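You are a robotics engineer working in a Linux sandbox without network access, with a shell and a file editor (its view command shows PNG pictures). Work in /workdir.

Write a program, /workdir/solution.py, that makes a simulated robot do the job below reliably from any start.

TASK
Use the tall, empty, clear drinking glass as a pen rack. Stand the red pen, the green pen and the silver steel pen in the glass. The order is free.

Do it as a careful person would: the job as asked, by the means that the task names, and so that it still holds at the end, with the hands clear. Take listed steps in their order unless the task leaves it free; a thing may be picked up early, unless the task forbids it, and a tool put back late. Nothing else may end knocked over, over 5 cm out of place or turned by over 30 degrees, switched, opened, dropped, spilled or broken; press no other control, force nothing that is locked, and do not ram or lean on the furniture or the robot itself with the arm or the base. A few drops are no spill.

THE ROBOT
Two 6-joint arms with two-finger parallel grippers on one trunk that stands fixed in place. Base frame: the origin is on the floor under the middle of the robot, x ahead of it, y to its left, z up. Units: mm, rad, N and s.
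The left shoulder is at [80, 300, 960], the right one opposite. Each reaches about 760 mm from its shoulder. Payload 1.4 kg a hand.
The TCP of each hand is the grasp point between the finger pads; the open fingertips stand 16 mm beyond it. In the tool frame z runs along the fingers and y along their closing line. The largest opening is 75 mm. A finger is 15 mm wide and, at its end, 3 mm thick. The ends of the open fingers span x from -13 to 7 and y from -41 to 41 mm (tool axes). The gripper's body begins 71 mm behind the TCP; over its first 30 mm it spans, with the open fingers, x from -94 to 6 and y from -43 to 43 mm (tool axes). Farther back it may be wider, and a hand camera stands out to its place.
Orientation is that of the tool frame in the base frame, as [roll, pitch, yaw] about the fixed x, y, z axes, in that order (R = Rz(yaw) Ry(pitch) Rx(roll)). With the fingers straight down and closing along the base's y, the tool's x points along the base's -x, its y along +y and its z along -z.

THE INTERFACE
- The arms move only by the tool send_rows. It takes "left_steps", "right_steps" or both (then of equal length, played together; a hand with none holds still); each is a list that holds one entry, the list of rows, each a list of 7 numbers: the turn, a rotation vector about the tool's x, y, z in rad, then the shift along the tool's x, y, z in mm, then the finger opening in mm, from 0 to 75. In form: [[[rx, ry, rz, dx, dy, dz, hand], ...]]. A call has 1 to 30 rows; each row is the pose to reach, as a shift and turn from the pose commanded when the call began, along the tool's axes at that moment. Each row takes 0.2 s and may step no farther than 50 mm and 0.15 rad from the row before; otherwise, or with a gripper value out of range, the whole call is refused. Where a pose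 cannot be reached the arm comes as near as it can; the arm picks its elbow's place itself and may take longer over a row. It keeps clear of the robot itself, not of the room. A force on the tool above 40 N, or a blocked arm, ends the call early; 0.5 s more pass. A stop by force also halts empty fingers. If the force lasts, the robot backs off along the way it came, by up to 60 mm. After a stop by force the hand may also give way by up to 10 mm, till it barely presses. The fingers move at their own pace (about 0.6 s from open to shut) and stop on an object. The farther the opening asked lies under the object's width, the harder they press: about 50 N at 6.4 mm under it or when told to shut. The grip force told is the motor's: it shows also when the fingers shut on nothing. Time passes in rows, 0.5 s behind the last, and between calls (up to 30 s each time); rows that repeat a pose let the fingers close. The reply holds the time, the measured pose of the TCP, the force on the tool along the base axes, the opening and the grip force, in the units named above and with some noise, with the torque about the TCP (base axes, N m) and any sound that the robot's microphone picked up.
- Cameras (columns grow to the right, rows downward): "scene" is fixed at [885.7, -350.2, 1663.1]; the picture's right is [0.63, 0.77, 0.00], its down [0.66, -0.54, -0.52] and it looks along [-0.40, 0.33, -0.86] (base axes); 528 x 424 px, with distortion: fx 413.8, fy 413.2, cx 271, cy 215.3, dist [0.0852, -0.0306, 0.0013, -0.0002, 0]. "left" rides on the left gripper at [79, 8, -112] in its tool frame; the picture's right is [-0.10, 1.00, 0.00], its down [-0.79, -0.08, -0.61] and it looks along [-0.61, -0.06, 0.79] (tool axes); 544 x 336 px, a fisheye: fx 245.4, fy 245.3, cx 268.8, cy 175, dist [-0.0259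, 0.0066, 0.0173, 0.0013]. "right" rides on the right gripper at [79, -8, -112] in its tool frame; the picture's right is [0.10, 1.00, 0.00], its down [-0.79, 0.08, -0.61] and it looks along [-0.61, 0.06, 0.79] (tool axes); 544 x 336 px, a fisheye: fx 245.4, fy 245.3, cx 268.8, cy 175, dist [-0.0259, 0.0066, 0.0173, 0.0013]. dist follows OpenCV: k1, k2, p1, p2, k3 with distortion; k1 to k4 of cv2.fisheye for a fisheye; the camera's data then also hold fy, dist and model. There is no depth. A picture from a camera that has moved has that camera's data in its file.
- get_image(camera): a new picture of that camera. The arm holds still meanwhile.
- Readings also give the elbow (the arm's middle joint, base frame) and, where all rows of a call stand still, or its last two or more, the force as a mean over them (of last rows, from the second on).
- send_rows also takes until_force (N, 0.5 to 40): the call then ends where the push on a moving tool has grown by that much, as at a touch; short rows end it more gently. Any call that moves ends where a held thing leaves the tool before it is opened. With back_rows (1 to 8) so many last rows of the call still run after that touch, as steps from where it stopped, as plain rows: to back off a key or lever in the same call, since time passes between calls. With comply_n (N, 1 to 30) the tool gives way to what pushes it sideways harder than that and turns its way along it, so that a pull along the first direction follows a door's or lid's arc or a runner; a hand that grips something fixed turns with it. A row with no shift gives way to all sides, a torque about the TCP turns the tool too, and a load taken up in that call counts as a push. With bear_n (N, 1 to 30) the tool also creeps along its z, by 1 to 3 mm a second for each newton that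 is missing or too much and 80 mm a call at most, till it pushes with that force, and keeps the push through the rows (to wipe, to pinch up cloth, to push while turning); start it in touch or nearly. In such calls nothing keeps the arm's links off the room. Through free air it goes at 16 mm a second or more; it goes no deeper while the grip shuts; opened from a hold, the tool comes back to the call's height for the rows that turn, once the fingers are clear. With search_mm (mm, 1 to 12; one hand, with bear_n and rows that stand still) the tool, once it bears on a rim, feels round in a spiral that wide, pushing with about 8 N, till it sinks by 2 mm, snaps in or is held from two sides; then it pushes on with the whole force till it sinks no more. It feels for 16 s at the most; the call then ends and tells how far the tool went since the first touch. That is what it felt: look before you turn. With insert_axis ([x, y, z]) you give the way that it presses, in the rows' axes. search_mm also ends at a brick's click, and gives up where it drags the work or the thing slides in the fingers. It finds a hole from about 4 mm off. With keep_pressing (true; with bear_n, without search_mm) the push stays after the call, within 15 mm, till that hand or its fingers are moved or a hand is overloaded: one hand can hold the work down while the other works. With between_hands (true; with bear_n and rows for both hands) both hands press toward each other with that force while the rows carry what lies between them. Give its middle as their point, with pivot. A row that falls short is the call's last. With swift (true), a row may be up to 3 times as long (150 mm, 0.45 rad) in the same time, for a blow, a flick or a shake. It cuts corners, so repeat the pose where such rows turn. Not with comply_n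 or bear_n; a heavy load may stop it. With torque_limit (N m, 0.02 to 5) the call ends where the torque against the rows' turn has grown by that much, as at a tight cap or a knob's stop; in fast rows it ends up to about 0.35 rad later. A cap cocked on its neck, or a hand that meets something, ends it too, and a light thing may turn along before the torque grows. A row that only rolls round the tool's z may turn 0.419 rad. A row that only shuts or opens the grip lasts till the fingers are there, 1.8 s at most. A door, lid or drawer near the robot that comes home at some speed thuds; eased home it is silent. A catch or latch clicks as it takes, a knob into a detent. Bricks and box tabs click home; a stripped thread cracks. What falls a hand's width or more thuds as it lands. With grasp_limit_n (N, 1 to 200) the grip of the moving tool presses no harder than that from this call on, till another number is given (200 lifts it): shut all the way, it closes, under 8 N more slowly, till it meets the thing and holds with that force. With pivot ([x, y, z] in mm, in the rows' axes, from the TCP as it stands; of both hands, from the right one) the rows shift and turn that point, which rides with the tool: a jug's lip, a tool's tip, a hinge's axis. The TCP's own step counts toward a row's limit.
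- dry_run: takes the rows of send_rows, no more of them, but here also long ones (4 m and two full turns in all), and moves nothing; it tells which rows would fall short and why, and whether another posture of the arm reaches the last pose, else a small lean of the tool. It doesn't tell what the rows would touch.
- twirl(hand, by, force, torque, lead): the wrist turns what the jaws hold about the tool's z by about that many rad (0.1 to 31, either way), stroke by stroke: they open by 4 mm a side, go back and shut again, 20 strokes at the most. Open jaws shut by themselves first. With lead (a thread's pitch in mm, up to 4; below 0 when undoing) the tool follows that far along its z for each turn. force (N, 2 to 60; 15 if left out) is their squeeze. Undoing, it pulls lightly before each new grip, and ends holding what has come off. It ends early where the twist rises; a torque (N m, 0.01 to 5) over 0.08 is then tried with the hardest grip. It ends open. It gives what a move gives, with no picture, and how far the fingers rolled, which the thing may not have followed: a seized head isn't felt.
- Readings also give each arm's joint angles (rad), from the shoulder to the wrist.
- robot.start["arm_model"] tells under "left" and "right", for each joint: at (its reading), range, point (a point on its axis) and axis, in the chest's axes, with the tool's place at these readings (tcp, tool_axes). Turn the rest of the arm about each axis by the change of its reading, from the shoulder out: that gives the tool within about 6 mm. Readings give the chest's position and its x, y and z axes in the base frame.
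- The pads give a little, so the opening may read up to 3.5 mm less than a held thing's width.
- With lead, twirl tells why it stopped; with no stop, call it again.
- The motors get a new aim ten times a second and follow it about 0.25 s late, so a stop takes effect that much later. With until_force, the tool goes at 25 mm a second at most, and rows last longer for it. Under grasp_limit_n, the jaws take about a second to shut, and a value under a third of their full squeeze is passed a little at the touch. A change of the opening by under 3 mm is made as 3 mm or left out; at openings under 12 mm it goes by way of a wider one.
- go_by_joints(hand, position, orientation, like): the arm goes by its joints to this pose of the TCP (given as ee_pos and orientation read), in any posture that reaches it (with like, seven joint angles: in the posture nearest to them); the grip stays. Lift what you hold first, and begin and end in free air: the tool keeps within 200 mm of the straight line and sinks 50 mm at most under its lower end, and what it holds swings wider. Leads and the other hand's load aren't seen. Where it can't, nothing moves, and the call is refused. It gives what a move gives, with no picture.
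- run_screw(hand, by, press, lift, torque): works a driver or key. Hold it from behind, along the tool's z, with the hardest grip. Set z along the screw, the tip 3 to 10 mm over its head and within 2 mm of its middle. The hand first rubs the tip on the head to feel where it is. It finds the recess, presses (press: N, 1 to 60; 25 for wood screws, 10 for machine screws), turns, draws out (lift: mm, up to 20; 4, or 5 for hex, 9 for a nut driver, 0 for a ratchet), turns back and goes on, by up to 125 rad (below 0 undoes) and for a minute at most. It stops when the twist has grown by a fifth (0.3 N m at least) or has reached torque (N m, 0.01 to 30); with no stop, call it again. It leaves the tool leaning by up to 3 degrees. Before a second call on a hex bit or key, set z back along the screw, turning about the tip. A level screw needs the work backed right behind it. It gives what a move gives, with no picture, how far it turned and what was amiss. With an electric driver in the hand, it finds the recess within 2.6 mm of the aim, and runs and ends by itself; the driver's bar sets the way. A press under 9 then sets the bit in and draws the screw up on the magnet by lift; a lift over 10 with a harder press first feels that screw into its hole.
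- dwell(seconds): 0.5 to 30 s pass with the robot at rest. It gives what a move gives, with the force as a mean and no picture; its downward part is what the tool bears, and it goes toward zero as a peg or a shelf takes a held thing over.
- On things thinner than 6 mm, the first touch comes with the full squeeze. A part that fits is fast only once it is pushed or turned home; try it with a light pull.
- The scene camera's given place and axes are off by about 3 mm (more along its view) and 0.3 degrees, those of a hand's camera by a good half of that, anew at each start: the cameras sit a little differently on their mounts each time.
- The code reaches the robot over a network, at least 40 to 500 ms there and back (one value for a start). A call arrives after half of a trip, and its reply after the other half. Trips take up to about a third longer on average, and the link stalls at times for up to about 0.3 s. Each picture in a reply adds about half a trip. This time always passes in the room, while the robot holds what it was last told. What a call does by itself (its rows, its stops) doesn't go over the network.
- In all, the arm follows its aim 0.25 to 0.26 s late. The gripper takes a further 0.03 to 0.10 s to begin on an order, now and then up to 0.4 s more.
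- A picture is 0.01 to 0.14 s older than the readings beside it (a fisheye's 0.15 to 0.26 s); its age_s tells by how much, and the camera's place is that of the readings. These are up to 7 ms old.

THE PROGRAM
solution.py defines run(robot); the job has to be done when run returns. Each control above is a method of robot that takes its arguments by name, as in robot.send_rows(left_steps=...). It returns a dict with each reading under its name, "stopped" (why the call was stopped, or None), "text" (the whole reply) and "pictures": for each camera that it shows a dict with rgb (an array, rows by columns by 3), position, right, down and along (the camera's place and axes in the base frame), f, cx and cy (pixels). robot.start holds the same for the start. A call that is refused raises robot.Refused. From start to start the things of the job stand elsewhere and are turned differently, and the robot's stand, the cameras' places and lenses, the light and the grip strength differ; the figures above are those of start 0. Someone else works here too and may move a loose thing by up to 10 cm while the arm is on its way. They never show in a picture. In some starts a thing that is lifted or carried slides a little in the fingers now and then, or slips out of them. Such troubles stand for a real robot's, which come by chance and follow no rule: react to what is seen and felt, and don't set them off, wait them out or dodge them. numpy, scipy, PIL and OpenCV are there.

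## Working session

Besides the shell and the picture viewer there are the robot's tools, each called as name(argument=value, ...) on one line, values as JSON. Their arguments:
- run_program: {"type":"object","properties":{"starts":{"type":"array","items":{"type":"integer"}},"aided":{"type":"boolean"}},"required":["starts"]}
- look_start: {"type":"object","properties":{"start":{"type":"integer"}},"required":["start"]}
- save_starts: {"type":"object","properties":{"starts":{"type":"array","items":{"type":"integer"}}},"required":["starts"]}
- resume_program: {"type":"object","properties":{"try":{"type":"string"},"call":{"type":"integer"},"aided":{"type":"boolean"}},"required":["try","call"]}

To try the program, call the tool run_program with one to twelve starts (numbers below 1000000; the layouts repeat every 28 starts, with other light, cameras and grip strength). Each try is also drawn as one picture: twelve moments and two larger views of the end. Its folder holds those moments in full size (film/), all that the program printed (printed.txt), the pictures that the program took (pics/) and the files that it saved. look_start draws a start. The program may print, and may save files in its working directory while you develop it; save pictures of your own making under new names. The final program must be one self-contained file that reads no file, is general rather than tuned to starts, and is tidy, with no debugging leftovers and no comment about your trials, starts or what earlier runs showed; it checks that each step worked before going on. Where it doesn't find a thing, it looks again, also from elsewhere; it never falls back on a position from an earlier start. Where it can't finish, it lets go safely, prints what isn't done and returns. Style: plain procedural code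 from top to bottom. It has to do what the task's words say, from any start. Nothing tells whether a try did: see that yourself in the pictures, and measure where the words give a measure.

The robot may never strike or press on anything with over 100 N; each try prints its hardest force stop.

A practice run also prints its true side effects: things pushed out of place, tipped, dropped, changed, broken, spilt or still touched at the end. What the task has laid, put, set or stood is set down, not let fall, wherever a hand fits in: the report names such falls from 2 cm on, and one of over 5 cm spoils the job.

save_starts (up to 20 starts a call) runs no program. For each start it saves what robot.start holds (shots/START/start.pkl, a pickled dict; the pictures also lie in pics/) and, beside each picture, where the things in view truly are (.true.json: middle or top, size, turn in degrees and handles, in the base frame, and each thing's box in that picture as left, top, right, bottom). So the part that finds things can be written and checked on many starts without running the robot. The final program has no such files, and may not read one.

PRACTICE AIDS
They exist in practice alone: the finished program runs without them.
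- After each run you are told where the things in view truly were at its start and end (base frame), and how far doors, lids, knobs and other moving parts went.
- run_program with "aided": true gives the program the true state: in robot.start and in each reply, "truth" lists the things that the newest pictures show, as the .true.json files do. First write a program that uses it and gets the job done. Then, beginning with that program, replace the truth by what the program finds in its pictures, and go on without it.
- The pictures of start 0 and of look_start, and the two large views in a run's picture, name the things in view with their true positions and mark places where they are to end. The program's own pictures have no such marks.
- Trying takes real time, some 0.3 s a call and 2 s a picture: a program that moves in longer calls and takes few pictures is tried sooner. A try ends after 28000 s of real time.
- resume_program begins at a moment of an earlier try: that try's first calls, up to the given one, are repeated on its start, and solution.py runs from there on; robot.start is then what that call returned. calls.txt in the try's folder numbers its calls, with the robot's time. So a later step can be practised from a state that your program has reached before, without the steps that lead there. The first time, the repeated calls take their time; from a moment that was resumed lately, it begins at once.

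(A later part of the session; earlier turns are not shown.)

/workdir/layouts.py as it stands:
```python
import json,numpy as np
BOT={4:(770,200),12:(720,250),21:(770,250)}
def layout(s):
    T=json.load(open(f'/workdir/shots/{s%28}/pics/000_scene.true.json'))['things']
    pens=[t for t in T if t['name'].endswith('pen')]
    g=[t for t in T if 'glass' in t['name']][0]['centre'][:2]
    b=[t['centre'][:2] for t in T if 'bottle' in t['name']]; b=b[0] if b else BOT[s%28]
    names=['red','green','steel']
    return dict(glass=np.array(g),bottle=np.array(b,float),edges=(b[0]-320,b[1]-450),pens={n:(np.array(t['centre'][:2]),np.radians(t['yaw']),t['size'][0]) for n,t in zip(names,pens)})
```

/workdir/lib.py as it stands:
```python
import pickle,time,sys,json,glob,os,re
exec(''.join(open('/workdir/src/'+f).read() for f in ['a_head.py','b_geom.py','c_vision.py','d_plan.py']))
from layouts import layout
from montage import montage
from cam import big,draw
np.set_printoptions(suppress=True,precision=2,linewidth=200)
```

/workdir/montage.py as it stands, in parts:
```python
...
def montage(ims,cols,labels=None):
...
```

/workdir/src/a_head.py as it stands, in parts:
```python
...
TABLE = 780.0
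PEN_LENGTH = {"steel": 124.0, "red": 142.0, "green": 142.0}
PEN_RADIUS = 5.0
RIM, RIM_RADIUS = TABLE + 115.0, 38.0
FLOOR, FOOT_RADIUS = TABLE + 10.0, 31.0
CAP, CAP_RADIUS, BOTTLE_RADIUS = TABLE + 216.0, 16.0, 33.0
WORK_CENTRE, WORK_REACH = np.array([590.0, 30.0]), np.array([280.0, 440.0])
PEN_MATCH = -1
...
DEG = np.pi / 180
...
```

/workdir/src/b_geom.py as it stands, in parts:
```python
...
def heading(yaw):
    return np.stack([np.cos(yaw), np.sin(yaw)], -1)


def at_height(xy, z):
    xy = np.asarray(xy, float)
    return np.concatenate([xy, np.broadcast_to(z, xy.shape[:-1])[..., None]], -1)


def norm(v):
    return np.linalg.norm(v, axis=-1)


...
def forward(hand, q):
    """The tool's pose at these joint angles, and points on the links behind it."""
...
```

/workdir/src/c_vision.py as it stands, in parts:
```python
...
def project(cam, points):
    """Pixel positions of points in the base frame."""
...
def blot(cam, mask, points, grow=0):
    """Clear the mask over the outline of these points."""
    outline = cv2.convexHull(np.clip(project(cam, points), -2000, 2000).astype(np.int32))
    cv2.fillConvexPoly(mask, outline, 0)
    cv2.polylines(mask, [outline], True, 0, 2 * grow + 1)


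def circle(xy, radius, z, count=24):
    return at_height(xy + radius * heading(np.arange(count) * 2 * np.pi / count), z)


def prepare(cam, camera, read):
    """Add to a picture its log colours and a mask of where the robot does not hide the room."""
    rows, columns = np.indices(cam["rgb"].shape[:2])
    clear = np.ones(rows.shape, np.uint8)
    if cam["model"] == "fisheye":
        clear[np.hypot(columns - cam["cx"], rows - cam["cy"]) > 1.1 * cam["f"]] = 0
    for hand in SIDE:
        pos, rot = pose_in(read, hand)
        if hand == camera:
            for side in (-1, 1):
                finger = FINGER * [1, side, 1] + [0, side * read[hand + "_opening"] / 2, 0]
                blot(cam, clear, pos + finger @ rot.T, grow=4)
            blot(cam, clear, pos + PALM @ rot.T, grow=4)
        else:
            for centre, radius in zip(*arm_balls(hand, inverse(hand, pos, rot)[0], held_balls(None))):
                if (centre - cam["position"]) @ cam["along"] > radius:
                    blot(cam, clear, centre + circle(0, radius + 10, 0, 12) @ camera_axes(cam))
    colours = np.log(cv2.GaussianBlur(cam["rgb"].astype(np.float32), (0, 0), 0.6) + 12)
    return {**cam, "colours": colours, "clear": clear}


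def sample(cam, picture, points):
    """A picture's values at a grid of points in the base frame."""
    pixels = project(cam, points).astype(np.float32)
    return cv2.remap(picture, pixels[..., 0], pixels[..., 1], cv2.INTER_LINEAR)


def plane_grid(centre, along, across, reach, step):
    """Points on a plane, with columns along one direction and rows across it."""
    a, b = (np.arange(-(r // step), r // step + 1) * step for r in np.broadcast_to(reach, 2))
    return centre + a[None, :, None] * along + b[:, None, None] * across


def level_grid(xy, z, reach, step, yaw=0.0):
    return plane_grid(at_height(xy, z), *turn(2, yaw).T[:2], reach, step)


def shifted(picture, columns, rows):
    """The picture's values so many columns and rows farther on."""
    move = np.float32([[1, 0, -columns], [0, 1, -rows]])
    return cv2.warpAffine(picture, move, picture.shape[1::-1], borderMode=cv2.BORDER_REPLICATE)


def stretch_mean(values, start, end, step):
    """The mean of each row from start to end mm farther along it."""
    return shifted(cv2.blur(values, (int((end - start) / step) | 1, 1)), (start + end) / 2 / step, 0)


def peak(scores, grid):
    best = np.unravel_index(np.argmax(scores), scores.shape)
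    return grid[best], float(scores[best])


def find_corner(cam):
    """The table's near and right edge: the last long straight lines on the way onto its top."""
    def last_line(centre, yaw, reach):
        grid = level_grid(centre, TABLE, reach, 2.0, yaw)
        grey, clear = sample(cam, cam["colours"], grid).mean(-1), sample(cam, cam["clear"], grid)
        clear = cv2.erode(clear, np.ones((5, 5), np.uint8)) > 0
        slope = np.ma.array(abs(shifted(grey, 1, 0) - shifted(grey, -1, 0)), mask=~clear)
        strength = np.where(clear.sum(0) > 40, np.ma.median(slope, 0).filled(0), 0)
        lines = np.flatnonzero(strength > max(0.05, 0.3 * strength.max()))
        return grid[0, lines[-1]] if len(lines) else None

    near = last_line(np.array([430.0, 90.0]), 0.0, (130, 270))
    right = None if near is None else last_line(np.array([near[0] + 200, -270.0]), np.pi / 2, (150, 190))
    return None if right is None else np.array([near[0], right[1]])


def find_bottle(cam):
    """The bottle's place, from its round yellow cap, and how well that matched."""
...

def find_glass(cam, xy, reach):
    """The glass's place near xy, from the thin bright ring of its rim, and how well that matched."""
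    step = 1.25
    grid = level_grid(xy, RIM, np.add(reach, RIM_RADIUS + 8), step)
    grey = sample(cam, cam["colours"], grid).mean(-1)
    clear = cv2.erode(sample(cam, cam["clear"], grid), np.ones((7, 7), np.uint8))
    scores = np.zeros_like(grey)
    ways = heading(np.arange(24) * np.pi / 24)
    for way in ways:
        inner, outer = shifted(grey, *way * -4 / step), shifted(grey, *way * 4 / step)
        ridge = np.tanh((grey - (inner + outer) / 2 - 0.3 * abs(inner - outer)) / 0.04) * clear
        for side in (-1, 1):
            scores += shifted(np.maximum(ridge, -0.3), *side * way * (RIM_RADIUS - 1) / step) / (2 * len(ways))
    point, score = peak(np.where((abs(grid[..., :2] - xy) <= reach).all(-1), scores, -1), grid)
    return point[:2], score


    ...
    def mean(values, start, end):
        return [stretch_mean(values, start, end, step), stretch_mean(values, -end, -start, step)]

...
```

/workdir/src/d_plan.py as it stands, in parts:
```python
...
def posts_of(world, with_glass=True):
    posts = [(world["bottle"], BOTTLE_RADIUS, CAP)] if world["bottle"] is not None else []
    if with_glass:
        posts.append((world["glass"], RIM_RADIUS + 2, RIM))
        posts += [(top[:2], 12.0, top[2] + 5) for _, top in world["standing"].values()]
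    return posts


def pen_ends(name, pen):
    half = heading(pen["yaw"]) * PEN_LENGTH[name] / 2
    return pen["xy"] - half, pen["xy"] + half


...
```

View /workdir/tmp/m1.png

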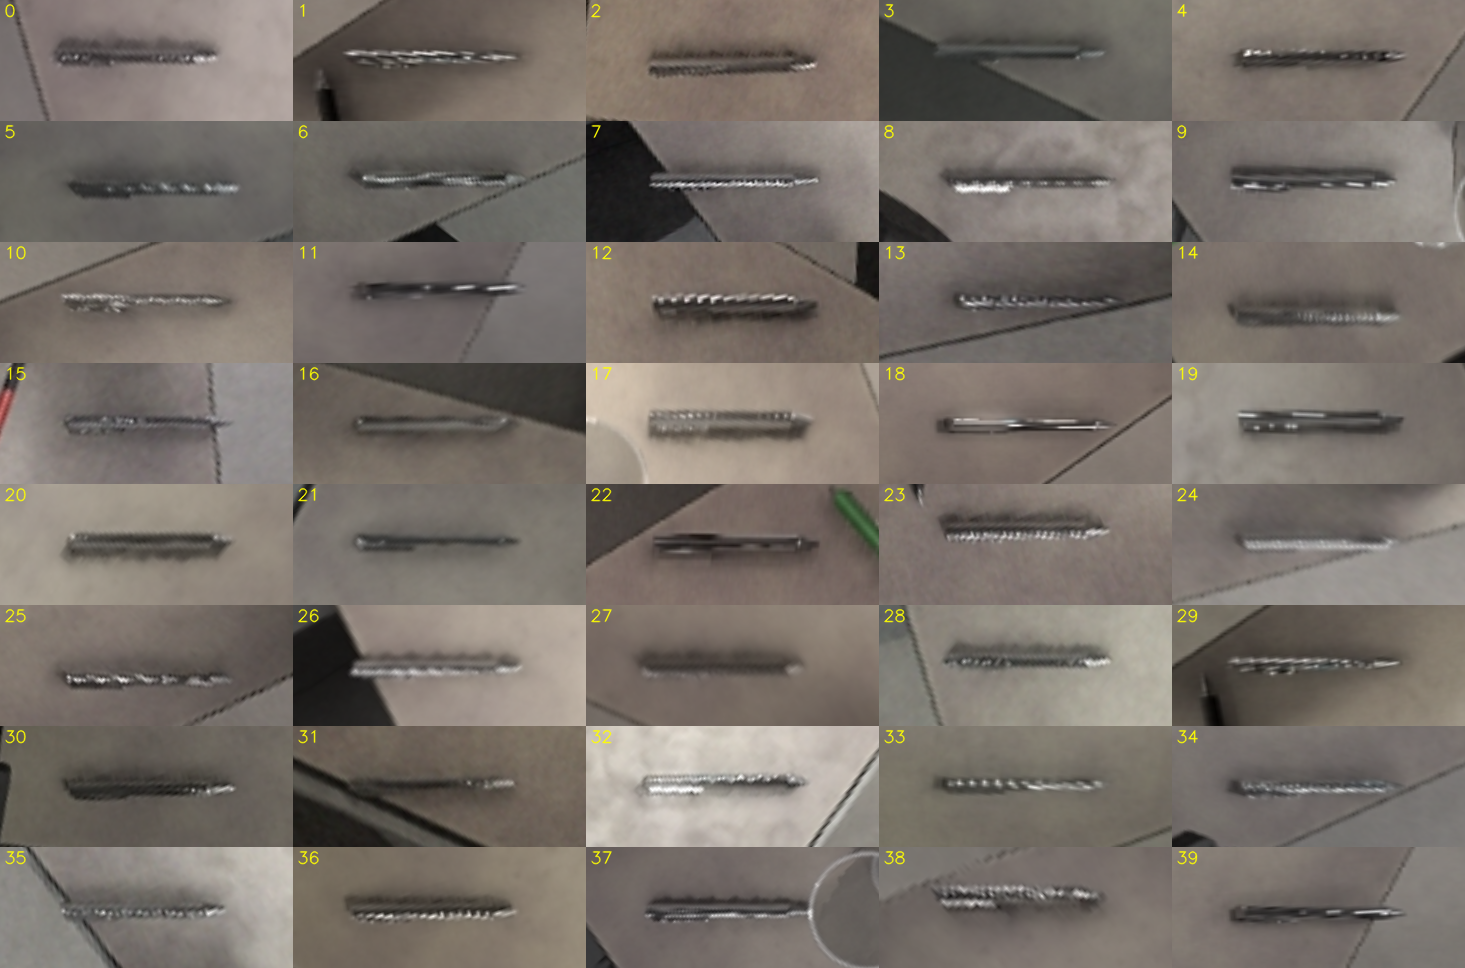

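View /workdir/tmp/m2.png

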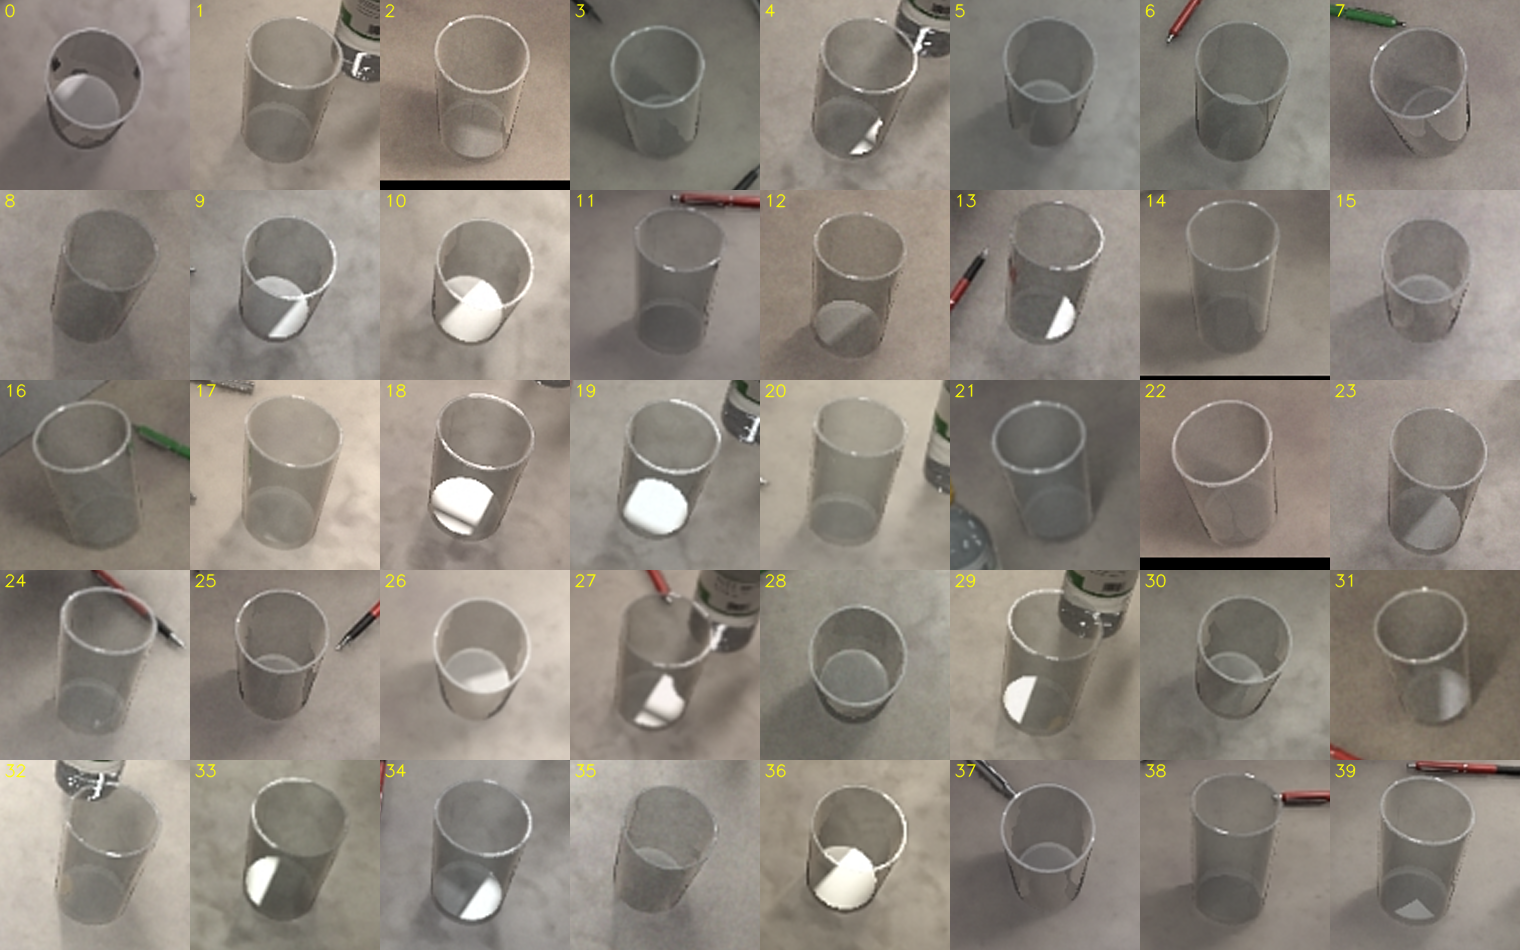

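save_starts(starts=[40,41,42,43,44,45,46,47,48,49,50,51,52,53,54,55,56,57,58,59])

```text
shots/40: start.pkl, pics/000_scene.true.json, pics/000_right.true.json, pics/000_left.true.json
shots/41: start.pkl, pics/000_scene.true.json, pics/000_right.true.json, pics/000_left.true.json
shots/42: start.pkl, pics/000_scene.true.json, pics/000_right.true.json, pics/000_left.true.json
shots/43: start.pkl, pics/000_scene.true.json, pics/000_right.true.json, pics/000_left.true.json
shots/44: start.pkl, pics/000_scene.true.json, pics/000_right.true.json, pics/000_left.true.json
shots/45: start.pkl, pics/000_scene.true.json, pics/000_right.true.json, pics/000_left.true.json
shots/46: start.pkl, pics/000_scene.true.json, pics/000_right.true.json, pics/000_left.true.json
shots/47: start.pkl, pics/000_scene.true.json, pics/000_right.true.json, pics/000_left.true.json
shots/48: start.pkl, pics/000_scene.true.json, pics/000_right.true.json, pics/000_left.true.json
shots/49: start.pkl, pics/000_scene.true.json, pics/000_right.true.json, pics/000_left.true.json
shots/50: start.pkl, pics/000_scene.true.json, pics/000_right.true.json, pics/000_left.true.json
shots/51: start.pkl, pics/000_scene.true.json, pics/000_right.true.json, pics/000_left.true.json
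shots/52: start.pkl, pics/000_scene.true.json, pics/000_right.true.json, pics/000_left.true.json
shots/53: start.pkl, pics/000_scene.true.json, pics/000_right.true.json, pics/000_left.true.json
shots/54: start.pkl, pics/000_scene.true.json, pics/000_right.true.json, pics/000_left.true.json
shots/55: start.pkl, pics/000_scene.true.json, pics/000_right.true.json, pics/000_left.true.json
shots/56: start.pkl, pics/000_scene.true.json, pics/000_right.true.json, pics/000_left.true.json
shots/57: start.pkl, pics/000_scene.true.json, pics/000_right.true.json, pics/000_left.true.json
shots/58: start.pkl, pics/000_scene.true.json, pics/000_right.true.json, pics/000_left.true.json
shots/59: start.pkl, pics/000_scene.true.json, pics/000_right.true.json, pics/000_left.true.json
```

save_starts(starts=[60,61,62,63,64,65,66,67,68,69,70,71,72,73,74,75,76,77,78,79])

```text
shots/60: start.pkl, pics/000_scene.true.json, pics/000_right.true.json, pics/000_left.true.json
shots/61: start.pkl, pics/000_scene.true.json, pics/000_right.true.json, pics/000_left.true.json
shots/62: start.pkl, pics/000_scene.true.json, pics/000_right.true.json, pics/000_left.true.json
shots/63: start.pkl, pics/000_scene.true.json, pics/000_right.true.json, pics/000_left.true.json
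shots/64: start.pkl, pics/000_scene.true.json, pics/000_right.true.json, pics/000_left.true.json
shots/65: start.pkl, pics/000_scene.true.json, pics/000_right.true.json, pics/000_left.true.json
shots/66: start.pkl, pics/000_scene.true.json, pics/000_right.true.json, pics/000_left.true.json
shots/67: start.pkl, pics/000_scene.true.json, pics/000_right.true.json, pics/000_left.true.json
shots/68: start.pkl, pics/000_scene.true.json, pics/000_right.true.json, pics/000_left.true.json
shots/69: start.pkl, pics/000_scene.true.json, pics/000_right.true.json, pics/000_left.true.json
shots/70: start.pkl, pics/000_scene.true.json, pics/000_right.true.json, pics/000_left.true.json
shots/71: start.pkl, pics/000_scene.true.json, pics/000_right.true.json, pics/000_left.true.json
shots/72: start.pkl, pics/000_scene.true.json, pics/000_right.true.json, pics/000_left.true.json
shots/73: start.pkl, pics/000_scene.true.json, pics/000_right.true.json, pics/000_left.true.json
shots/74: start.pkl, pics/000_scene.true.json, pics/000_right.true.json, pics/000_left.true.json
shots/75: start.pkl, pics/000_scene.true.json, pics/000_right.true.json, pics/000_left.true.json
shots/76: start.pkl, pics/000_scene.true.json, pics/000_right.true.json, pics/000_left.true.json
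shots/77: start.pkl, pics/000_scene.true.json, pics/000_right.true.json, pics/000_left.true.json
shots/78: start.pkl, pics/000_scene.true.json, pics/000_right.true.json, pics/000_left.true.json
shots/79: start.pkl, pics/000_scene.true.json, pics/000_right.true.json, pics/000_left.true.json
```

save_starts(starts=[80,81,82,83,84,85,86,87,88,89,90,91,92,93,94,95,96,97,98,99])

```text
shots/80: start.pkl, pics/000_scene.true.json, pics/000_right.true.json, pics/000_left.true.json
shots/81: start.pkl, pics/000_scene.true.json, pics/000_right.true.json, pics/000_left.true.json
shots/82: start.pkl, pics/000_scene.true.json, pics/000_right.true.json, pics/000_left.true.json
shots/83: start.pkl, pics/000_scene.true.json, pics/000_right.true.json, pics/000_left.true.json
shots/84: start.pkl, pics/000_scene.true.json, pics/000_right.true.json, pics/000_left.true.json
shots/85: start.pkl, pics/000_scene.true.json, pics/000_right.true.json, pics/000_left.true.json
shots/86: start.pkl, pics/000_scene.true.json, pics/000_right.true.json, pics/000_left.true.json
shots/87: start.pkl, pics/000_scene.true.json, pics/000_right.true.json, pics/000_left.true.json
shots/88: start.pkl, pics/000_scene.true.json, pics/000_right.true.json, pics/000_left.true.json
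shots/89: start.pkl, pics/000_scene.true.json, pics/000_right.true.json, pics/000_left.true.json
shots/90: start.pkl, pics/000_scene.true.json, pics/000_right.true.json, pics/000_left.true.json
shots/91: start.pkl, pics/000_scene.true.json, pics/000_right.true.json, pics/000_left.true.json
shots/92: start.pkl, pics/000_scene.true.json, pics/000_right.true.json, pics/000_left.true.json
shots/93: start.pkl, pics/000_scene.true.json, pics/000_right.true.json, pics/000_left.true.json
shots/94: start.pkl, pics/000_scene.true.json, pics/000_right.true.json, pics/000_left.true.json
shots/95: start.pkl, pics/000_scene.true.json, pics/000_right.true.json, pics/000_left.true.json
shots/96: start.pkl, pics/000_scene.true.json, pics/000_right.true.json, pics/000_left.true.json
shots/97: start.pkl, pics/000_scene.true.json, pics/000_right.true.json, pics/000_left.true.json
shots/98: start.pkl, pics/000_scene.true.json, pics/000_right.true.json, pics/000_left.true.json
shots/99: start.pkl, pics/000_scene.true.json, pics/000_right.true.json, pics/000_left.true.json
```

save_starts(starts=[100,101,102,103,104,105,106,107,108,109,110,111,112,113,114,115,116,117,118,119])

```text
shots/100: start.pkl, pics/000_scene.true.json, pics/000_right.true.json, pics/000_left.true.json
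shots/101: start.pkl, pics/000_scene.true.json, pics/000_right.true.json, pics/000_left.true.json
shots/102: start.pkl, pics/000_scene.true.json, pics/000_right.true.json, pics/000_left.true.json
shots/103: start.pkl, pics/000_scene.true.json, pics/000_right.true.json, pics/000_left.true.json
shots/104: start.pkl, pics/000_scene.true.json, pics/000_right.true.json, pics/000_left.true.json
shots/105: start.pkl, pics/000_scene.true.json, pics/000_right.true.json, pics/000_left.true.json
shots/106: start.pkl, pics/000_scene.true.json, pics/000_right.true.json, pics/000_left.true.json
shots/107: start.pkl, pics/000_scene.true.json, pics/000_right.true.json, pics/000_left.true.json
shots/108: start.pkl, pics/000_scene.true.json, pics/000_right.true.json, pics/000_left.true.json
shots/109: start.pkl, pics/000_scene.true.json, pics/000_right.true.json, pics/000_left.true.json
shots/110: start.pkl, pics/000_scene.true.json, pics/000_right.true.json, pics/000_left.true.json
shots/111: start.pkl, pics/000_scene.true.json, pics/000_right.true.json, pics/000_left.true.json
shots/112: start.pkl, pics/000_scene.true.json, pics/000_right.true.json, pics/000_left.true.json
shots/113: start.pkl, pics/000_scene.true.json, pics/000_right.true.json, pics/000_left.true.json
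shots/114: start.pkl, pics/000_scene.true.json, pics/000_right.true.json, pics/000_left.true.json
shots/115: start.pkl, pics/000_scene.true.json, pics/000_right.true.json, pics/000_left.true.json
shots/116: start.pkl, pics/000_scene.true.json, pics/000_right.true.json, pics/000_left.true.json
shots/117: start.pkl, pics/000_scene.true.json, pics/000_right.true.json, pics/000_left.true.json
shots/118: start.pkl, pics/000_scene.true.json, pics/000_right.true.json, pics/000_left.true.json
shots/119: start.pkl, pics/000_scene.true.json, pics/000_right.true.json, pics/000_left.true.json
```

```bash
cd /workdir && cat > tmp/frames.py <<'E'
import sys; sys.path.insert(0,'.')
from lib import *
def margin(cam,P):
    p=project(cam,P); h,w=cam['rgb'].shape[:2]
    return min(p[...,0].min(),p[...,1].min(),(w-p[...,0]).min(),(h-p[...,1]).min())
C=[]
for s in range(120):
    d=pickle.load(open(f'shots/{s}/start.pkl','rb')); L=layout(s); cam=d['pictures']['scene']
    T=json.load(open(f'shots/{s}/pics/000_scene.true.json'))['things']
    g=[t for t in T if 'glass' in t['name']][0]['centre'][:2]
    C.append(np.r_[cam['position'],cam['f']])
    mb=margin(cam,circle(L['bottle'],16,CAP)); mg=margin(cam,circle(L['glass'],38,RIM))
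    mp=min(margin(cam,at_height(np.array(pen_ends(n,dict(xy=v[0],yaw=v[1]))),785)) for n,v in L['pens'].items())
    if min(mb,mg,mp)<8 or norm(g-L['glass'])>2: print(s,np.array(cam['position']).round(),'cap',round(mb),'glass',round(mg),'pens',round(mp),g-L['glass'])
C=np.array(C); print(C.min(0),C.max(0))
az=np.degrees(np.arctan2(C[:,1],C[:,0]-650)); el=np.degrees(np.arctan2(C[:,2]-895,np.hypot(C[:,0]-650,C[:,1])))
print(np.sort(az).round()); print(np.sort(el).round())
for s in range(28):
    L=layout(s); print(s,L['edges'],L['glass'],{n:(v[0]-L['edges']).tolist()+[round(v[1]/DEG)] for n,v in L['pens'].items()})
E
python tmp/frames.py
```

```text
17 [ 876. -552. 1411.] cap -19 glass 72 pens 51 [0. 0.]
42 [ 843.  458. 1527.] cap 21 glass 115 pens 2 [0. 0.]
58 [ 900.  276. 1617.] cap -22 glass 51 pens 87 [0. 0.]
71 [ 789.  403. 1569.] cap -21 glass 99 pens 39 [0. 0.]
86 [ 751.  492. 1595.] cap -3 glass 73 pens 88 [0. 0.]
100 [ 682. -511. 1600.] cap 3 glass 71 pens 45 [0. 0.]
106 [ 845.  373. 1576.] cap 6 glass 48 pens 85 [0. 0.]
114 [ 970.  198. 1582.] cap -2 glass 54 pens 74 [0. 0.]
[ 186.7 -623.9 1402.4  413.8] [1368.1  897.  1923.6  567.8]
[-145. -137. -134. -126. -115.  -97.  -97.  -94.  -93.  -93.  -89.  -86.  -84.  -82.  -81.  -80.  -79.  -77.  -73.  -73.  -72.  -72.  -72.  -70.  -68.  -68.  -67.  -67.  -66.  -65.  -63.  -61.  -60.
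  -60.  -57.  -57.  -57.  -57.  -57.  -56.  -56.  -56.  -56.  -55.  -53.  -53.  -52.  -51.  -50.  -50.  -50.  -48.  -48.  -47.  -45.  -43.  -42.  -42.  -40.  -39.  -37.  -36.  -34.  -32.  -30.  -29.
  -29.  -26.  -25.  -23.  -22.  -19.  -19.  -17.  -14.  -13.  -11.  -11.   -6.   -0.    1.    3.    5.    6.   12.   14.   17.   25.   32.   32.   36.   38.   41.   45.   47.   47.   48.   49.   50.
   52.   55.   55.   61.   62.   62.   63.   66.   66.   67.   71.   76.   78.   90.   92.  118.  119.  126.  126.  133.  136.]
[37. 39. 39. 40. 40. 40. 41. 41. 42. 42. 42. 42. 43. 44. 45. 45. 45. 46. 46. 46. 46. 46. 47. 48. 48. 48. 48. 48. 48. 49. 49. 50. 50. 50. 50. 50. 50. 50. 50. 50. 50. 50. 51. 51. 51. 51. 51. 51. 52.
 52. 52. 52. 52. 52. 52. 52. 53. 53. 53. 53. 53. 53. 53. 53. 53. 53. 54. 54. 54. 54. 55. 55. 55. 55. 55. 56. 56. 56. 56. 56. 57. 57. 58. 58. 58. 58. 58. 58. 58. 58. 59. 60. 60. 61. 61. 61. 61. 61.
 61. 62. 62. 62. 62. 62. 62. 63. 63. 63. 64. 65. 66. 66. 66. 67. 68. 68. 68. 69. 69. 71.]
0 (450.0, -300.0) [ 778. -168.] {'red': [77.0, 492.0, -155], 'green': [193.0, 109.0, 86], 'steel': [87.0, 332.0, 17]}
1 (400.0, -200.0) [702. 122.] {'red': [91.0, 447.0, -158], 'green': [181.0, 187.0, -162], 'steel': [67.0, 345.0, -57]}
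2 (350.0, -250.0) [591.  42.] {'red': [17.0, 319.0, 93], 'green': [224.0, 67.0, 67], 'steel': [66.0, 120.0, 82]}
3 (400.0, -250.0) [605.  -7.] {'red': [242.0, 337.0, 178], 'green': [151.0, 53.0, 83], 'steel': [32.0, 211.0, 65]}
4 (450, -250) [773.  58.] {'red': [131.0, 553.0, 141], 'green': [210.0, 59.0, 143], 'steel': [86.0, 236.0, 144]}
5 (400.0, -250.0) [699. -48.] {'red': [69.0, 505.0, 54], 'green': [272.0, 45.0, -14], 'steel': [76.0, 134.0, 110]}
6 (350.0, -300.0) [672. -82.] {'red': [188.0, 281.0, 117], 'green': [216.0, 101.0, -178], 'steel': [39.0, 237.0, 114]}
7 (400.0, -250.0) [691. -23.] {'red': [135.0, 534.0, -63], 'green': [227.0, 90.0, -81], 'steel': [48.0, 388.0, 37]}
8 (450.0, -250.0) [754. -45.] {'red': [152.0, 484.0, 167], 'green': [251.0, 48.0, 137], 'steel': [98.0, 131.0, 62]}
9 (400.0, -300.0) [634. -33.] {'red': [145.0, 456.0, -149], 'green': [186.0, 115.0, -149], 'steel': [104.0, 214.0, 36]}
10 (400.0, -250.0) [667.  16.] {'red': [182.0, 425.0, 75], 'green': [129.0, 168.0, 172], 'steel': [49.0, 303.0, -69]}
11 (400.0, -250.0) [654.  79.] {'red': [168.0, 492.0, 52], 'green': [162.0, 99.0, -104], 'steel': [48.0, 226.0, 152]}
12 (400, -200) [628.  88.] {'red': [137.0, 525.0, 43], 'green': [254.0, 107.0, -88], 'steel': [70.0, 149.0, -120]}
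13 (400.0, -250.0) [592. 106.] {'red': [114.0, 343.0, 85], 'green': [208.0, 116.0, 16], 'steel': [25.0, 357.0, 102]}
14 (350.0, -200.0) [582.  51.] {'red': [145.0, 434.0, 54], 'green': [195.0, 64.0, -86], 'steel': [89.0, 114.0, 121]}
15 (350.0, -200.0) [649. -13.] {'red': [172.0, 367.0, 115], 'green': [114.0, 100.0, -86], 'steel': [59.0, 352.0, -175]}
16 (400.0, -200.0) [603. -60.] {'red': [94.0, 555.0, 12], 'green': [105.0, 144.0, 98], 'steel': [34.0, 244.0, -105]}
17 (400.0, -250.0) [679. -91.] {'red': [81.0, 463.0, 148], 'green': [141.0, 125.0, -177], 'steel': [118.0, 259.0, -159]}
18 (400.0, -250.0) [711. -10.] {'red': [202.0, 394.0, 32], 'green': [227.0, 145.0, -9], 'steel': [52.0, 177.0, 125]}
19 (450.0, -200.0) [728. 104.] {'red': [127.0, 446.0, 109], 'green': [209.0, 39.0, 177], 'steel': [125.0, 210.0, -152]}
20 (450.0, -300.0) [710.  32.] {'red': [116.0, 314.0, 15], 'green': [245.0, 76.0, -145], 'steel': [139.0, 220.0, 177]}
21 (450, -200) [775. 114.] {'red': [119.0, 535.0, 175], 'green': [137.0, 127.0, 20], 'steel': [110.0, 372.0, -29]}
22 (350.0, -300.0) [672. -37.] {'red': [36.0, 421.0, 113], 'green': [125.0, 69.0, -10], 'steel': [57.0, 165.0, -59]}
23 (350.0, -250.0) [706. -42.] {'red': [134.0, 539.0, 153], 'green': [158.0, 135.0, 156], 'steel': [100.0, 243.0, 73]}
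24 (350.0, -200.0) [561. 143.] {'red': [147.0, 475.0, -8], 'green': [175.0, 55.0, 139], 'steel': [26.0, 362.0, 105]}
25 (400.0, -250.0) [624.  63.] {'red': [179.0, 445.0, -65], 'green': [251.0, 132.0, 148], 'steel': [54.0, 341.0, 116]}
26 (400.0, -300.0) [715. -20.] {'red': [94.0, 448.0, -119], 'green': [150.0, 90.0, 55], 'steel': [58.0, 278.0, 26]}
27 (400.0, -300.0) [702.  37.] {'red': [213.0, 494.0, 140], 'green': [209.0, 34.0, 17], 'steel': [74.0, 340.0, 66]}
```

```bash
cd /workdir && python - <<'E'
s=open('src/c_vision.py').read()
head=s[:s.index('def stretch_mean')]
rest='''def peak(scores, grid):
    best = np.unravel_index(np.argmax(scores), scores.shape)
    return grid[best], float(scores[best])


def masked(cam, posts=(), pens=()):
    """The picture with upright posts and lying pens masked out."""
    clear = cam["clear"].copy()
    for xy, radius, top in posts:
        blot(cam, clear, np.vstack([circle(xy, radius + 2, TABLE), circle(xy, radius + 2, top)]))
    for name, pen in pens:
        blot(cam, clear, np.vstack([circle(end, 10, TABLE + PEN_RADIUS) for end in pen_ends(name, pen)]))
    return {**cam, "clear": clear}


'''+s[s.index('def find_corner'):s.index('def find_glass')]+'''def line_field(cam):
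    """The direction of lines in a picture, as the cosine and sine of twice their angle, weakened where they are faint."""
    grey = cam["colours"].mean(-1)
    rows, columns = np.gradient(grey)
    power, cosine, sine = (cv2.GaussianBlur(v, (0, 0), 0.9) for v in
                           (columns**2 + rows**2, rows**2 - columns**2, -2 * rows * columns))
    return np.stack([cosine, sine], -1) * (cam["clear"] / (power + 2 * np.median(power[cam["clear"] > 0]) + 2e-5))[..., None]


def outline_scores(cam, lines, places):
    """How well the picture's lines follow the rim and the outline of a glass at each of these places."""
    def follows(curve):
        pixels = project(cam, curve).astype(np.float32)
        angle = 2 * np.arctan2(*np.gradient(pixels, axis=1).T[::-1]).T
        return (cv2.remap(lines, pixels[..., 0], pixels[..., 1], cv2.INTER_LINEAR) * heading(angle)).sum(-1).mean(1)

    toward = cam["position"][:2] - places
    facing = np.arctan2(toward[:, 1], toward[:, 0])[:, None]
    round_about, upward = np.linspace(-np.pi, np.pi, 40), np.linspace(0.1, 0.85, 10)
    rim = at_height(places[:, None] + (RIM_RADIUS - 1) * heading(facing + round_about), RIM)
    foot = at_height(places[:, None] + FOOT_RADIUS * heading(facing + round_about[12:28]), TABLE + 2)
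    radius = FOOT_RADIUS + upward * (RIM_RADIUS - FOOT_RADIUS)
    graze = np.arccos(np.minimum((FOOT_RADIUS + 0.06 * (cam["position"][2] - TABLE)) / norm(toward), 1))[:, None]
    sides = [at_height(places[:, None] + radius[:, None] * heading(facing + side * graze), TABLE + upward * (RIM - TABLE))
             for side in (-1, 1)]
    return np.array([follows(rim), follows(foot), follows(sides[0]), follows(sides[1])])


def rim_scores(cam, grid, step):
    """How much of a thin bright ring of the rim's size lies about each point of a level grid."""
    grey = sample(cam, cam["colours"], grid).mean(-1)
    clear = cv2.erode(sample(cam, cam["clear"], grid), np.ones((7, 7), np.uint8))
    scores = np.zeros_like(grey)
    ways = heading(np.arange(24) * np.pi / 24)
    for way in ways:
        inner, outer = shifted(grey, *way * -4 / step), shifted(grey, *way * 4 / step)
        ridge = np.tanh((grey - (inner + outer) / 2 - 0.3 * abs(inner - outer)) / 0.04) * clear
        for side in (-1, 1):
            scores += shifted(np.maximum(ridge, -0.3), *side * way * (RIM_RADIUS - 1) / step) / (2 * len(ways))
    return scores


def find_glass(cam, xy, reach):
    """The glass's place near xy, and how well that matched."""
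    step = 1.5
    grid = level_grid(xy, RIM, np.add(reach, RIM_RADIUS + 8), step)
    ring = np.where((abs(grid[..., :2] - xy) <= reach).all(-1), rim_scores(cam, grid, step), -1).ravel()
    likely = np.argsort(-ring)[:8000]
    places = grid.reshape(-1, 3)[likely, :2]
    parts = np.vstack([ring[likely], outline_scores(cam, line_field(cam), places)])
    PARTS[:] = [parts, places]  # DEV
    return peak(np.array([0.3, 0.4, 0.1, 0.1, 0.1]) @ parts, places)


PARTS = []  # DEV


def evidence_of(change, clear):
    """From log colours relative to the background: where there is something at all, something red, something green."""
    red, green, blue = np.moveaxis(change, -1, 0)
    evidence = {"any": np.tanh(abs(change).mean(-1) / 0.16)**2 - 0.25,
                "red": np.clip((red - np.maximum(green, blue) - 0.08) / 0.25, 0, 1),
                "green": np.clip((green - np.maximum(red, blue) - 0.04) / 0.15, 0, 1)}
    return {kind: (value * clear).astype(np.float32) for kind, value in evidence.items()}


def table_evidence(cam, grid, step):
    picture = sample(cam, cam["rgb"], grid)
    background = cv2.medianBlur(picture, int(50 / step) | 1)
    return evidence_of(log_colours(picture) - log_colours(background), sample(cam, cam["clear"], grid))


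def match(evidence, pattern, grid, step, angles, allowed):
    """The best place, angle and score on a grid for a pattern of strips (kind, weight, from, to, inner, outer)."""
    offsets = plane_grid(0, *np.eye(2), 96, step)
    best = (None, 0.0, -np.inf)
    for angle in angles:
        along, across = offsets @ heading(angle), abs(offsets @ heading(angle + np.pi / 2))
        kernels = dict.fromkeys([strip[0] for strip in pattern], 0)
        for kind, weight, start, end, inner, outer in pattern:
            inside = np.minimum.reduce([along - start, end - along, outer - across, across - inner if inner else outer - across])
            strip = np.clip(inside / step + 0.5, 0, 1)
            kernels[kind] += weight * strip / strip.sum()
        scores = sum(cv2.filter2D(evidence[kind], -1, kernel, borderType=cv2.BORDER_CONSTANT) for kind, kernel in kernels.items())
        point, score = peak(np.where(allowed, scores, -1), grid)
        if score > best[2]:
            best = point, angle, score
    return best


def lying_pattern(name):
    """What a pen on the table looks like, with its point forward."""
    half = PEN_LENGTH[name] / 2
    alone = [("any", -0.5, -half, half, 17, 25), ("any", -0.2, half + 2, half + 22, 0, 5), ("any", -0.2, -half - 22, -half - 2, 0, 5)]
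    if name == "steel":
        return alone + [("any", 0.9, -half, half - 3, 0, 5), ("red", -1, -half, half, 0, 8), ("green", -1, -half, half, 0, 8)]
    return [(kind, 0.4 * weight, *rest) for kind, weight, *rest in alone] + [
        ("any", 0.4, -half, half - 3, 0, 4), (name, 0.6, -62, 20, 0, 4), (name, -0.25, -90, -62, 0, 4),
        (name, -0.25, 20, 54, 0, 4), (name, -0.6, -62, 20, 10, 20)]


def find_pen(cam, name, xy, reach, yaws, step, allowed=None):
    """The best match for a pen lying within reach of xy, as its middle, yaw and score."""
    grid = level_grid(xy, TABLE + PEN_RADIUS, np.add(reach, 96), step)
    inside = (abs(grid[..., :2] - xy) <= reach).all(-1) & (allowed is None or allowed(grid[..., :2]))
    point, yaw, score = match(table_evidence(cam, grid, step), lying_pattern(name), grid, step, yaws, inside)
    return {"xy": point[:2], "yaw": yaw, "score": score}


def refine_pen(cam, name, pen):
    return find_pen(cam, name, pen["xy"], 12, pen["yaw"] + np.arange(-4, 5) * DEG, 1.0)


def search_table(cam, world, names):
    """Those of the named pens that a picture shows lying on the table."""
    def on_table(xy):
        return (xy > world["corner"] - 5).all(-1)

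    found = {}
    for name in sorted(names, key=lambda name: name == "steel"):
        view = masked(cam, posts_of(world), found.items()) if name == "steel" else masked(cam, posts_of(world, with_glass=False))
        pen = find_pen(view, name, WORK_CENTRE, WORK_REACH, np.arange(0, 360, 6) * DEG, 2.5, on_table)
        pen = refine_pen(view, name, pen)
        if pen["score"] > PEN_MATCH:
            found[name] = pen
    return found
'''
head=head.replace('''    colours = np.log(cv2.GaussianBlur(cam["rgb"].astype(np.float32), (0, 0), 0.6) + 12)
    return {**cam, "colours": colours, "clear": clear}''','''    return {**cam, "colours": cv2.GaussianBlur(log_colours(cam["rgb"]), (0, 0), 0.6), "clear": clear}''').replace('''def prepare(''','''def log_colours(rgb):
    return np.log(rgb.astype(np.float32) + 12)


def prepare(''')
open('src/c_vision.py','w').write(head+rest)
E
cat > tmp/glasstest.py <<'E'
import sys; sys.path.insert(0,'.')
from lib import *
from multiprocessing import Pool
cv2.setNumThreads(1)
def one(s):
    d=pickle.load(open(f'shots/{s}/start.pkl','rb')); L=layout(s); t=time.time()
    cam=prepare(d['pictures']['scene'],'scene',d)
    g,gs=find_glass(cam,WORK_CENTRE+[60,0],WORK_REACH)
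    parts,places=PARTS; near=norm(places-L['glass'])<22; far=norm(places-L['glass'])>45
    W=np.array([0.3,0.4,0.1,0.1,0.1]); sc=W@parts
    i=np.argmax(np.where(near,sc,-9)); j=np.argmax(np.where(far,sc,-9))
    return s,g-L['glass'],sc[i],sc[j],parts[:,i],parts[:,j],places[j]-L['bottle'],time.time()-t
if __name__=='__main__':
    with Pool(2) as p:
        R=p.map(one,range(120))
    R.sort(key=lambda r:r[2]-r[3])
    for r in R[:25]: print('%3d'%r[0],r[1].round(),'%.2f/%.2f'%r[2:4],r[4],r[5],r[6].round(),'%.1f'%r[7])
    print(np.sort([r[2] for r in R])); print(np.sort([r[3] for r in R])); print(np.mean([r[4] for r in R],0),np.mean([r[5] for r in R],0))
    e=np.array([r[1] for r in R]); print(e.std(0),np.sort(norm(e))[-10:])
E
export OMP_NUM_THREADS=1; time python tmp/glasstest.py
```

```text
 15 [ 16. 266.] 0.57/0.59 [0.3  0.78 0.71 0.39 0.61] [0.35 0.63 0.65 0.82 0.83] [-5.  4.] 0.4
 41 [-4. -1.] 0.53/0.50 [0.13 0.6  0.75 0.8  0.9 ] [0.22 0.51 0.74 0.88 0.67] [-12.  36.] 0.3
 82 [-6. -6.] 0.59/0.56 [0.33 0.76 0.47 0.73 0.65] [0.43 0.63 0.66 0.76 0.39] [-13.  -2.] 0.3
 35 [-5.  0.] 0.51/0.45 [0.06 0.7  0.58 0.73 0.78] [0.19 0.39 0.73 0.73 0.89] [-6. -2.] 0.3
 60 [ 6. -6.] 0.50/0.43 [ 0.6   0.58  0.29 -0.21  0.77] [0.28 0.31 0.85 0.67 0.71] [ 4. -4.] 0.4
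 10 [ 1. -1.] 0.68/0.61 [0.4  0.78 0.93 0.73 0.84] [0.43 0.67 0.48 0.84 0.86] [0. 6.] 0.3
 83 [-1. -2.] 0.48/0.40 [0.23 0.51 0.78 0.79 0.52] [ 0.31  0.38 -0.05  0.81  0.79] [0. 9.] 0.3
  8 [2. 4.] 0.53/0.44 [0.08 0.72 0.76 0.7  0.75] [0.3  0.47 0.17 0.64 0.87] [ 8. 28.] 0.3
 88 [4. 6.] 0.59/0.49 [0.63 0.69 0.5  0.38 0.37] [0.23 0.62 0.2  0.82 0.69] [-10.  -0.] 0.3
  0 [-5. -3.] 0.73/0.63 [0.54 0.9  0.92 0.41 0.79] [0.39 0.7  0.56 0.89 0.91] [-8.  2.] 0.3
 96 [-4.  0.] 0.48/0.37 [0.15 0.59 0.67 0.7  0.65] [0.31 0.31 0.29 0.58 0.67] [ 4. 18.] 0.3
111 [0. 4.] 0.64/0.52 [ 0.78  0.85  0.14  0.73 -0.25] [0.23 0.53 0.93 0.66 0.8 ] [0. 3.] 0.3
 55 [6. 6.] 0.71/0.58 [0.49 0.84 0.86 0.68 0.7 ] [0.33 0.63 0.53 0.85 0.87] [ 6. 10.] 0.3
 25 [-7. -3.] 0.72/0.59 [0.62 0.87 0.76 0.45 0.69] [0.4  0.63 0.46 0.85 0.86] [-12.   4.] 0.3
  5 [-7.  6.] 0.71/0.57 [0.6  0.86 0.64 0.54 0.67] [0.29 0.63 0.61 0.89 0.84] [-8.  8.] 0.3
 32 [ 4. -2.] 0.58/0.43 [0.27 0.64 0.84 0.77 0.76] [0.32 0.49 0.1  0.52 0.81] [ 9. 20.] 0.3
 54 [-5.  5.] 0.67/0.51 [0.71 0.79 0.81 0.2  0.42] [0.39 0.62 0.2  0.5  0.82] [-16. -10.] 0.3
 27 [-4. -4.] 0.57/0.42 [0.27 0.62 0.79 0.92 0.76] [0.19 0.52 0.13 0.7  0.68] [-7.  4.] 0.3
 73 [ 1. -4.] 0.77/0.60 [0.67 0.87 0.82 0.62 0.72] [0.4  0.66 0.41 0.85 0.89] [-2.  2.] 0.3
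 36 [-5. -2.] 0.71/0.54 [0.62 0.72 0.91 0.67 0.79] [0.23 0.62 0.63 0.88 0.77] [-4.  2.] 0.3
 30 [-1.  4.] 0.76/0.59 [0.71 0.84 0.86 0.48 0.76] [0.4  0.6  0.51 0.86 0.9 ] [-4. 10.] 0.3
 40 [2. 4.] 0.54/0.36 [0.18 0.67 0.73 0.74 0.69] [0.04 0.46 0.53 0.55 0.58] [10. 11.] 0.3
 20 [-4. -0.] 0.64/0.46 [0.25 0.75 0.81 0.88 0.89] [0.11 0.49 0.68 0.89 0.71] [-14.  34.] 0.4
110 [-2.  6.] 0.76/0.59 [0.7  0.84 0.78 0.64 0.79] [0.4  0.61 0.52 0.85 0.82] [-6. 12.] 0.3
 38 [-6.  0.] 0.66/0.48 [0.52 0.72 0.8  0.77 0.54] [0.27 0.49 0.36 0.85 0.78] [-26.  18.] 0.3
[0.48 0.48 0.5  0.51 0.53 0.53 0.54 0.56 0.57 0.57 0.57 0.58 0.59 0.59 0.61 0.62 0.63 0.63 0.64 0.64 0.64 0.66 0.66 0.67 0.67 0.68 0.68 0.69 0.69 0.69 0.69 0.69 0.7  0.7  0.7  0.7  0.71 0.71 0.71
 0.71 0.71 0.71 0.72 0.72 0.72 0.72 0.73 0.73 0.74 0.74 0.74 0.74 0.74 0.74 0.74 0.75 0.75 0.75 0.76 0.76 0.76 0.76 0.76 0.76 0.77 0.77 0.77 0.77 0.77 0.77 0.78 0.78 0.78 0.78 0.78 0.78 0.79 0.79
 0.79 0.79 0.79 0.79 0.79 0.79 0.79 0.79 0.8  0.8  0.8  0.8  0.8  0.8  0.8  0.8  0.8  0.81 0.81 0.81 0.82 0.82 0.83 0.83 0.83 0.83 0.83 0.83 0.84 0.84 0.84 0.84 0.85 0.85 0.85 0.85 0.85 0.85 0.86
 0.86 0.87 0.88]
[0.13 0.17 0.18 0.18 0.2  0.21 0.21 0.21 0.21 0.22 0.23 0.24 0.24 0.24 0.25 0.26 0.28 0.29 0.33 0.35 0.36 0.36 0.36 0.37 0.38 0.38 0.4  0.4  0.41 0.41 0.41 0.42 0.42 0.42 0.43 0.43 0.43 0.43 0.43
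 0.43 0.44 0.44 0.44 0.44 0.44 0.44 0.44 0.45 0.45 0.45 0.45 0.45 0.45 0.45 0.45 0.45 0.45 0.46 0.46 0.46 0.46 0.46 0.46 0.46 0.46 0.46 0.46 0.46 0.46 0.46 0.46 0.47 0.47 0.47 0.47 0.47 0.47 0.48
 0.48 0.48 0.48 0.48 0.48 0.49 0.49 0.5  0.5  0.5  0.5  0.51 0.51 0.51 0.52 0.52 0.53 0.53 0.54 0.54 0.54 0.54 0.55 0.55 0.55 0.55 0.56 0.56 0.56 0.56 0.57 0.58 0.58 0.58 0.59 0.59 0.59 0.59 0.6
 0.6  0.61 0.63]
[0.64 0.83 0.75 0.67 0.68] [0.27 0.45 0.45 0.7  0.64]
[ 3.91 24.5 ] [  9.19   9.22   9.34   9.55   9.71  10.11  10.97  11.01  11.66 266.98]
real	0m17.400s
user	0m28.801s
sys	0m2.921s
```

```bash
cd /workdir && cat > tmp/bottletest.py <<'E'
import sys; sys.path.insert(0,'.')
from lib import *
R=[]
for s in range(120):
    d=pickle.load(open(f'shots/{s}/start.pkl','rb')); L=layout(s); t=time.time()
    cam=prepare(d['pictures']['scene'],'scene',d)
    b,bs=find_bottle(cam); co=find_corner(cam)
    g=level_grid(L['bottle'],CAP-7,45,0.75)
    im=sample(cam,cam['rgb'],g)
    c2=dict(cam); c2['colours']=cam['colours'].copy(); m=np.ones_like(cam['clear']); blot(cam,m,circle(L['bottle'],35,CAP-7)); c2['colours'][m==0]=4
    R.append((bs,s,b-L['bottle'],im[...,::-1],im[55:65,55:65].mean((0,1)),find_bottle(c2)[1],None if co is None else co-L['edges']))
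print([(r[1],r[6]) for r in R if r[6] is None or abs(r[6]-[6,5]).max()>10])
R.sort(key=lambda r:r[0])
for r in R[:24]: print(r[1],'%.2f/%.2f'%(r[0],r[5]),r[2],r[4].round())
print(np.sort([r[5] for r in R])[-10:], np.sort([norm(r[2]) for r in R])[-14:])
cv2.imwrite('tmp/m1.png',montage([r[3] for r in R[:36]],12,[r[1] for r in R[:36]]))
E
python tmp/bottletest.py
```

```text
[(23, array([22.,  2.])), (29, None), (42, array([ 8., -6.])), (51, array([18.,  6.])), (55, array([18., 10.])), (60, array([14., -8.])), (63, None), (72, None), (88, array([18., 14.])), (95, array([  4., -10.])), (100, None), (115, array([20.,  4.])), (116, array([ 14., -14.]))]
58 0.18/0.00 [-16.  -6.] [0. 0. 0.]
17 0.36/0.00 [ -8. -12.] [0. 0. 0.]
71 0.36/0.00 [-6. -8.] [0. 0. 0.]
26 0.47/0.05 [2. 0.] [255. 255. 214.]
95 0.52/0.00 [ 2. -8.] [252. 253. 181.]
15 0.61/0.02 [ 2. -6.] [253. 254. 198.]
67 0.63/0.00 [ 10. -10.] [254. 254. 202.]
28 0.66/0.54 [ 2. -6.] [254. 254. 192.]
55 0.66/0.57 [10.  0.] [224. 202. 118.]
10 0.69/0.00 [ 2. -6.] [255. 254. 194.]
74 0.69/0.00 [ 0. -4.] [226. 211. 134.]
30 0.70/0.05 [ 0. -2.] [232. 220. 153.]
0 0.73/0.56 [-6. -8.] [253. 241. 160.]
43 0.74/0.64 [  2. -12.] [222. 197. 100.]
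110 0.75/0.05 [0. 2.] [226. 205. 126.]
20 0.75/0.82 [64.  0.] [214. 192.  99.]
73 0.76/0.03 [ 0. -8.] [252. 235. 167.]
41 0.76/0.75 [-4.  0.] [214. 201. 101.]
37 0.76/0.00 [0. 0.] [240. 220. 145.]
69 0.80/0.85 [ 0. -8.] [178. 147.  66.]
117 0.81/0.66 [ 2. -8.] [255. 254. 179.]
57 0.81/0.79 [-6. 20.] [111.  77.  18.]
56 0.82/0.00 [-2.  6.] [238. 221. 134.]
92 0.83/0.00 [-6.  6.] [121.  88.  19.]
[0.78 0.78 0.79 0.79 0.79 0.79 0.79 0.82 0.84 0.85] [ 8.94 10.   10.   10.   10.   10.2  12.17 12.17 13.42 14.14 14.42 17.09 20.88 64.  ]
```

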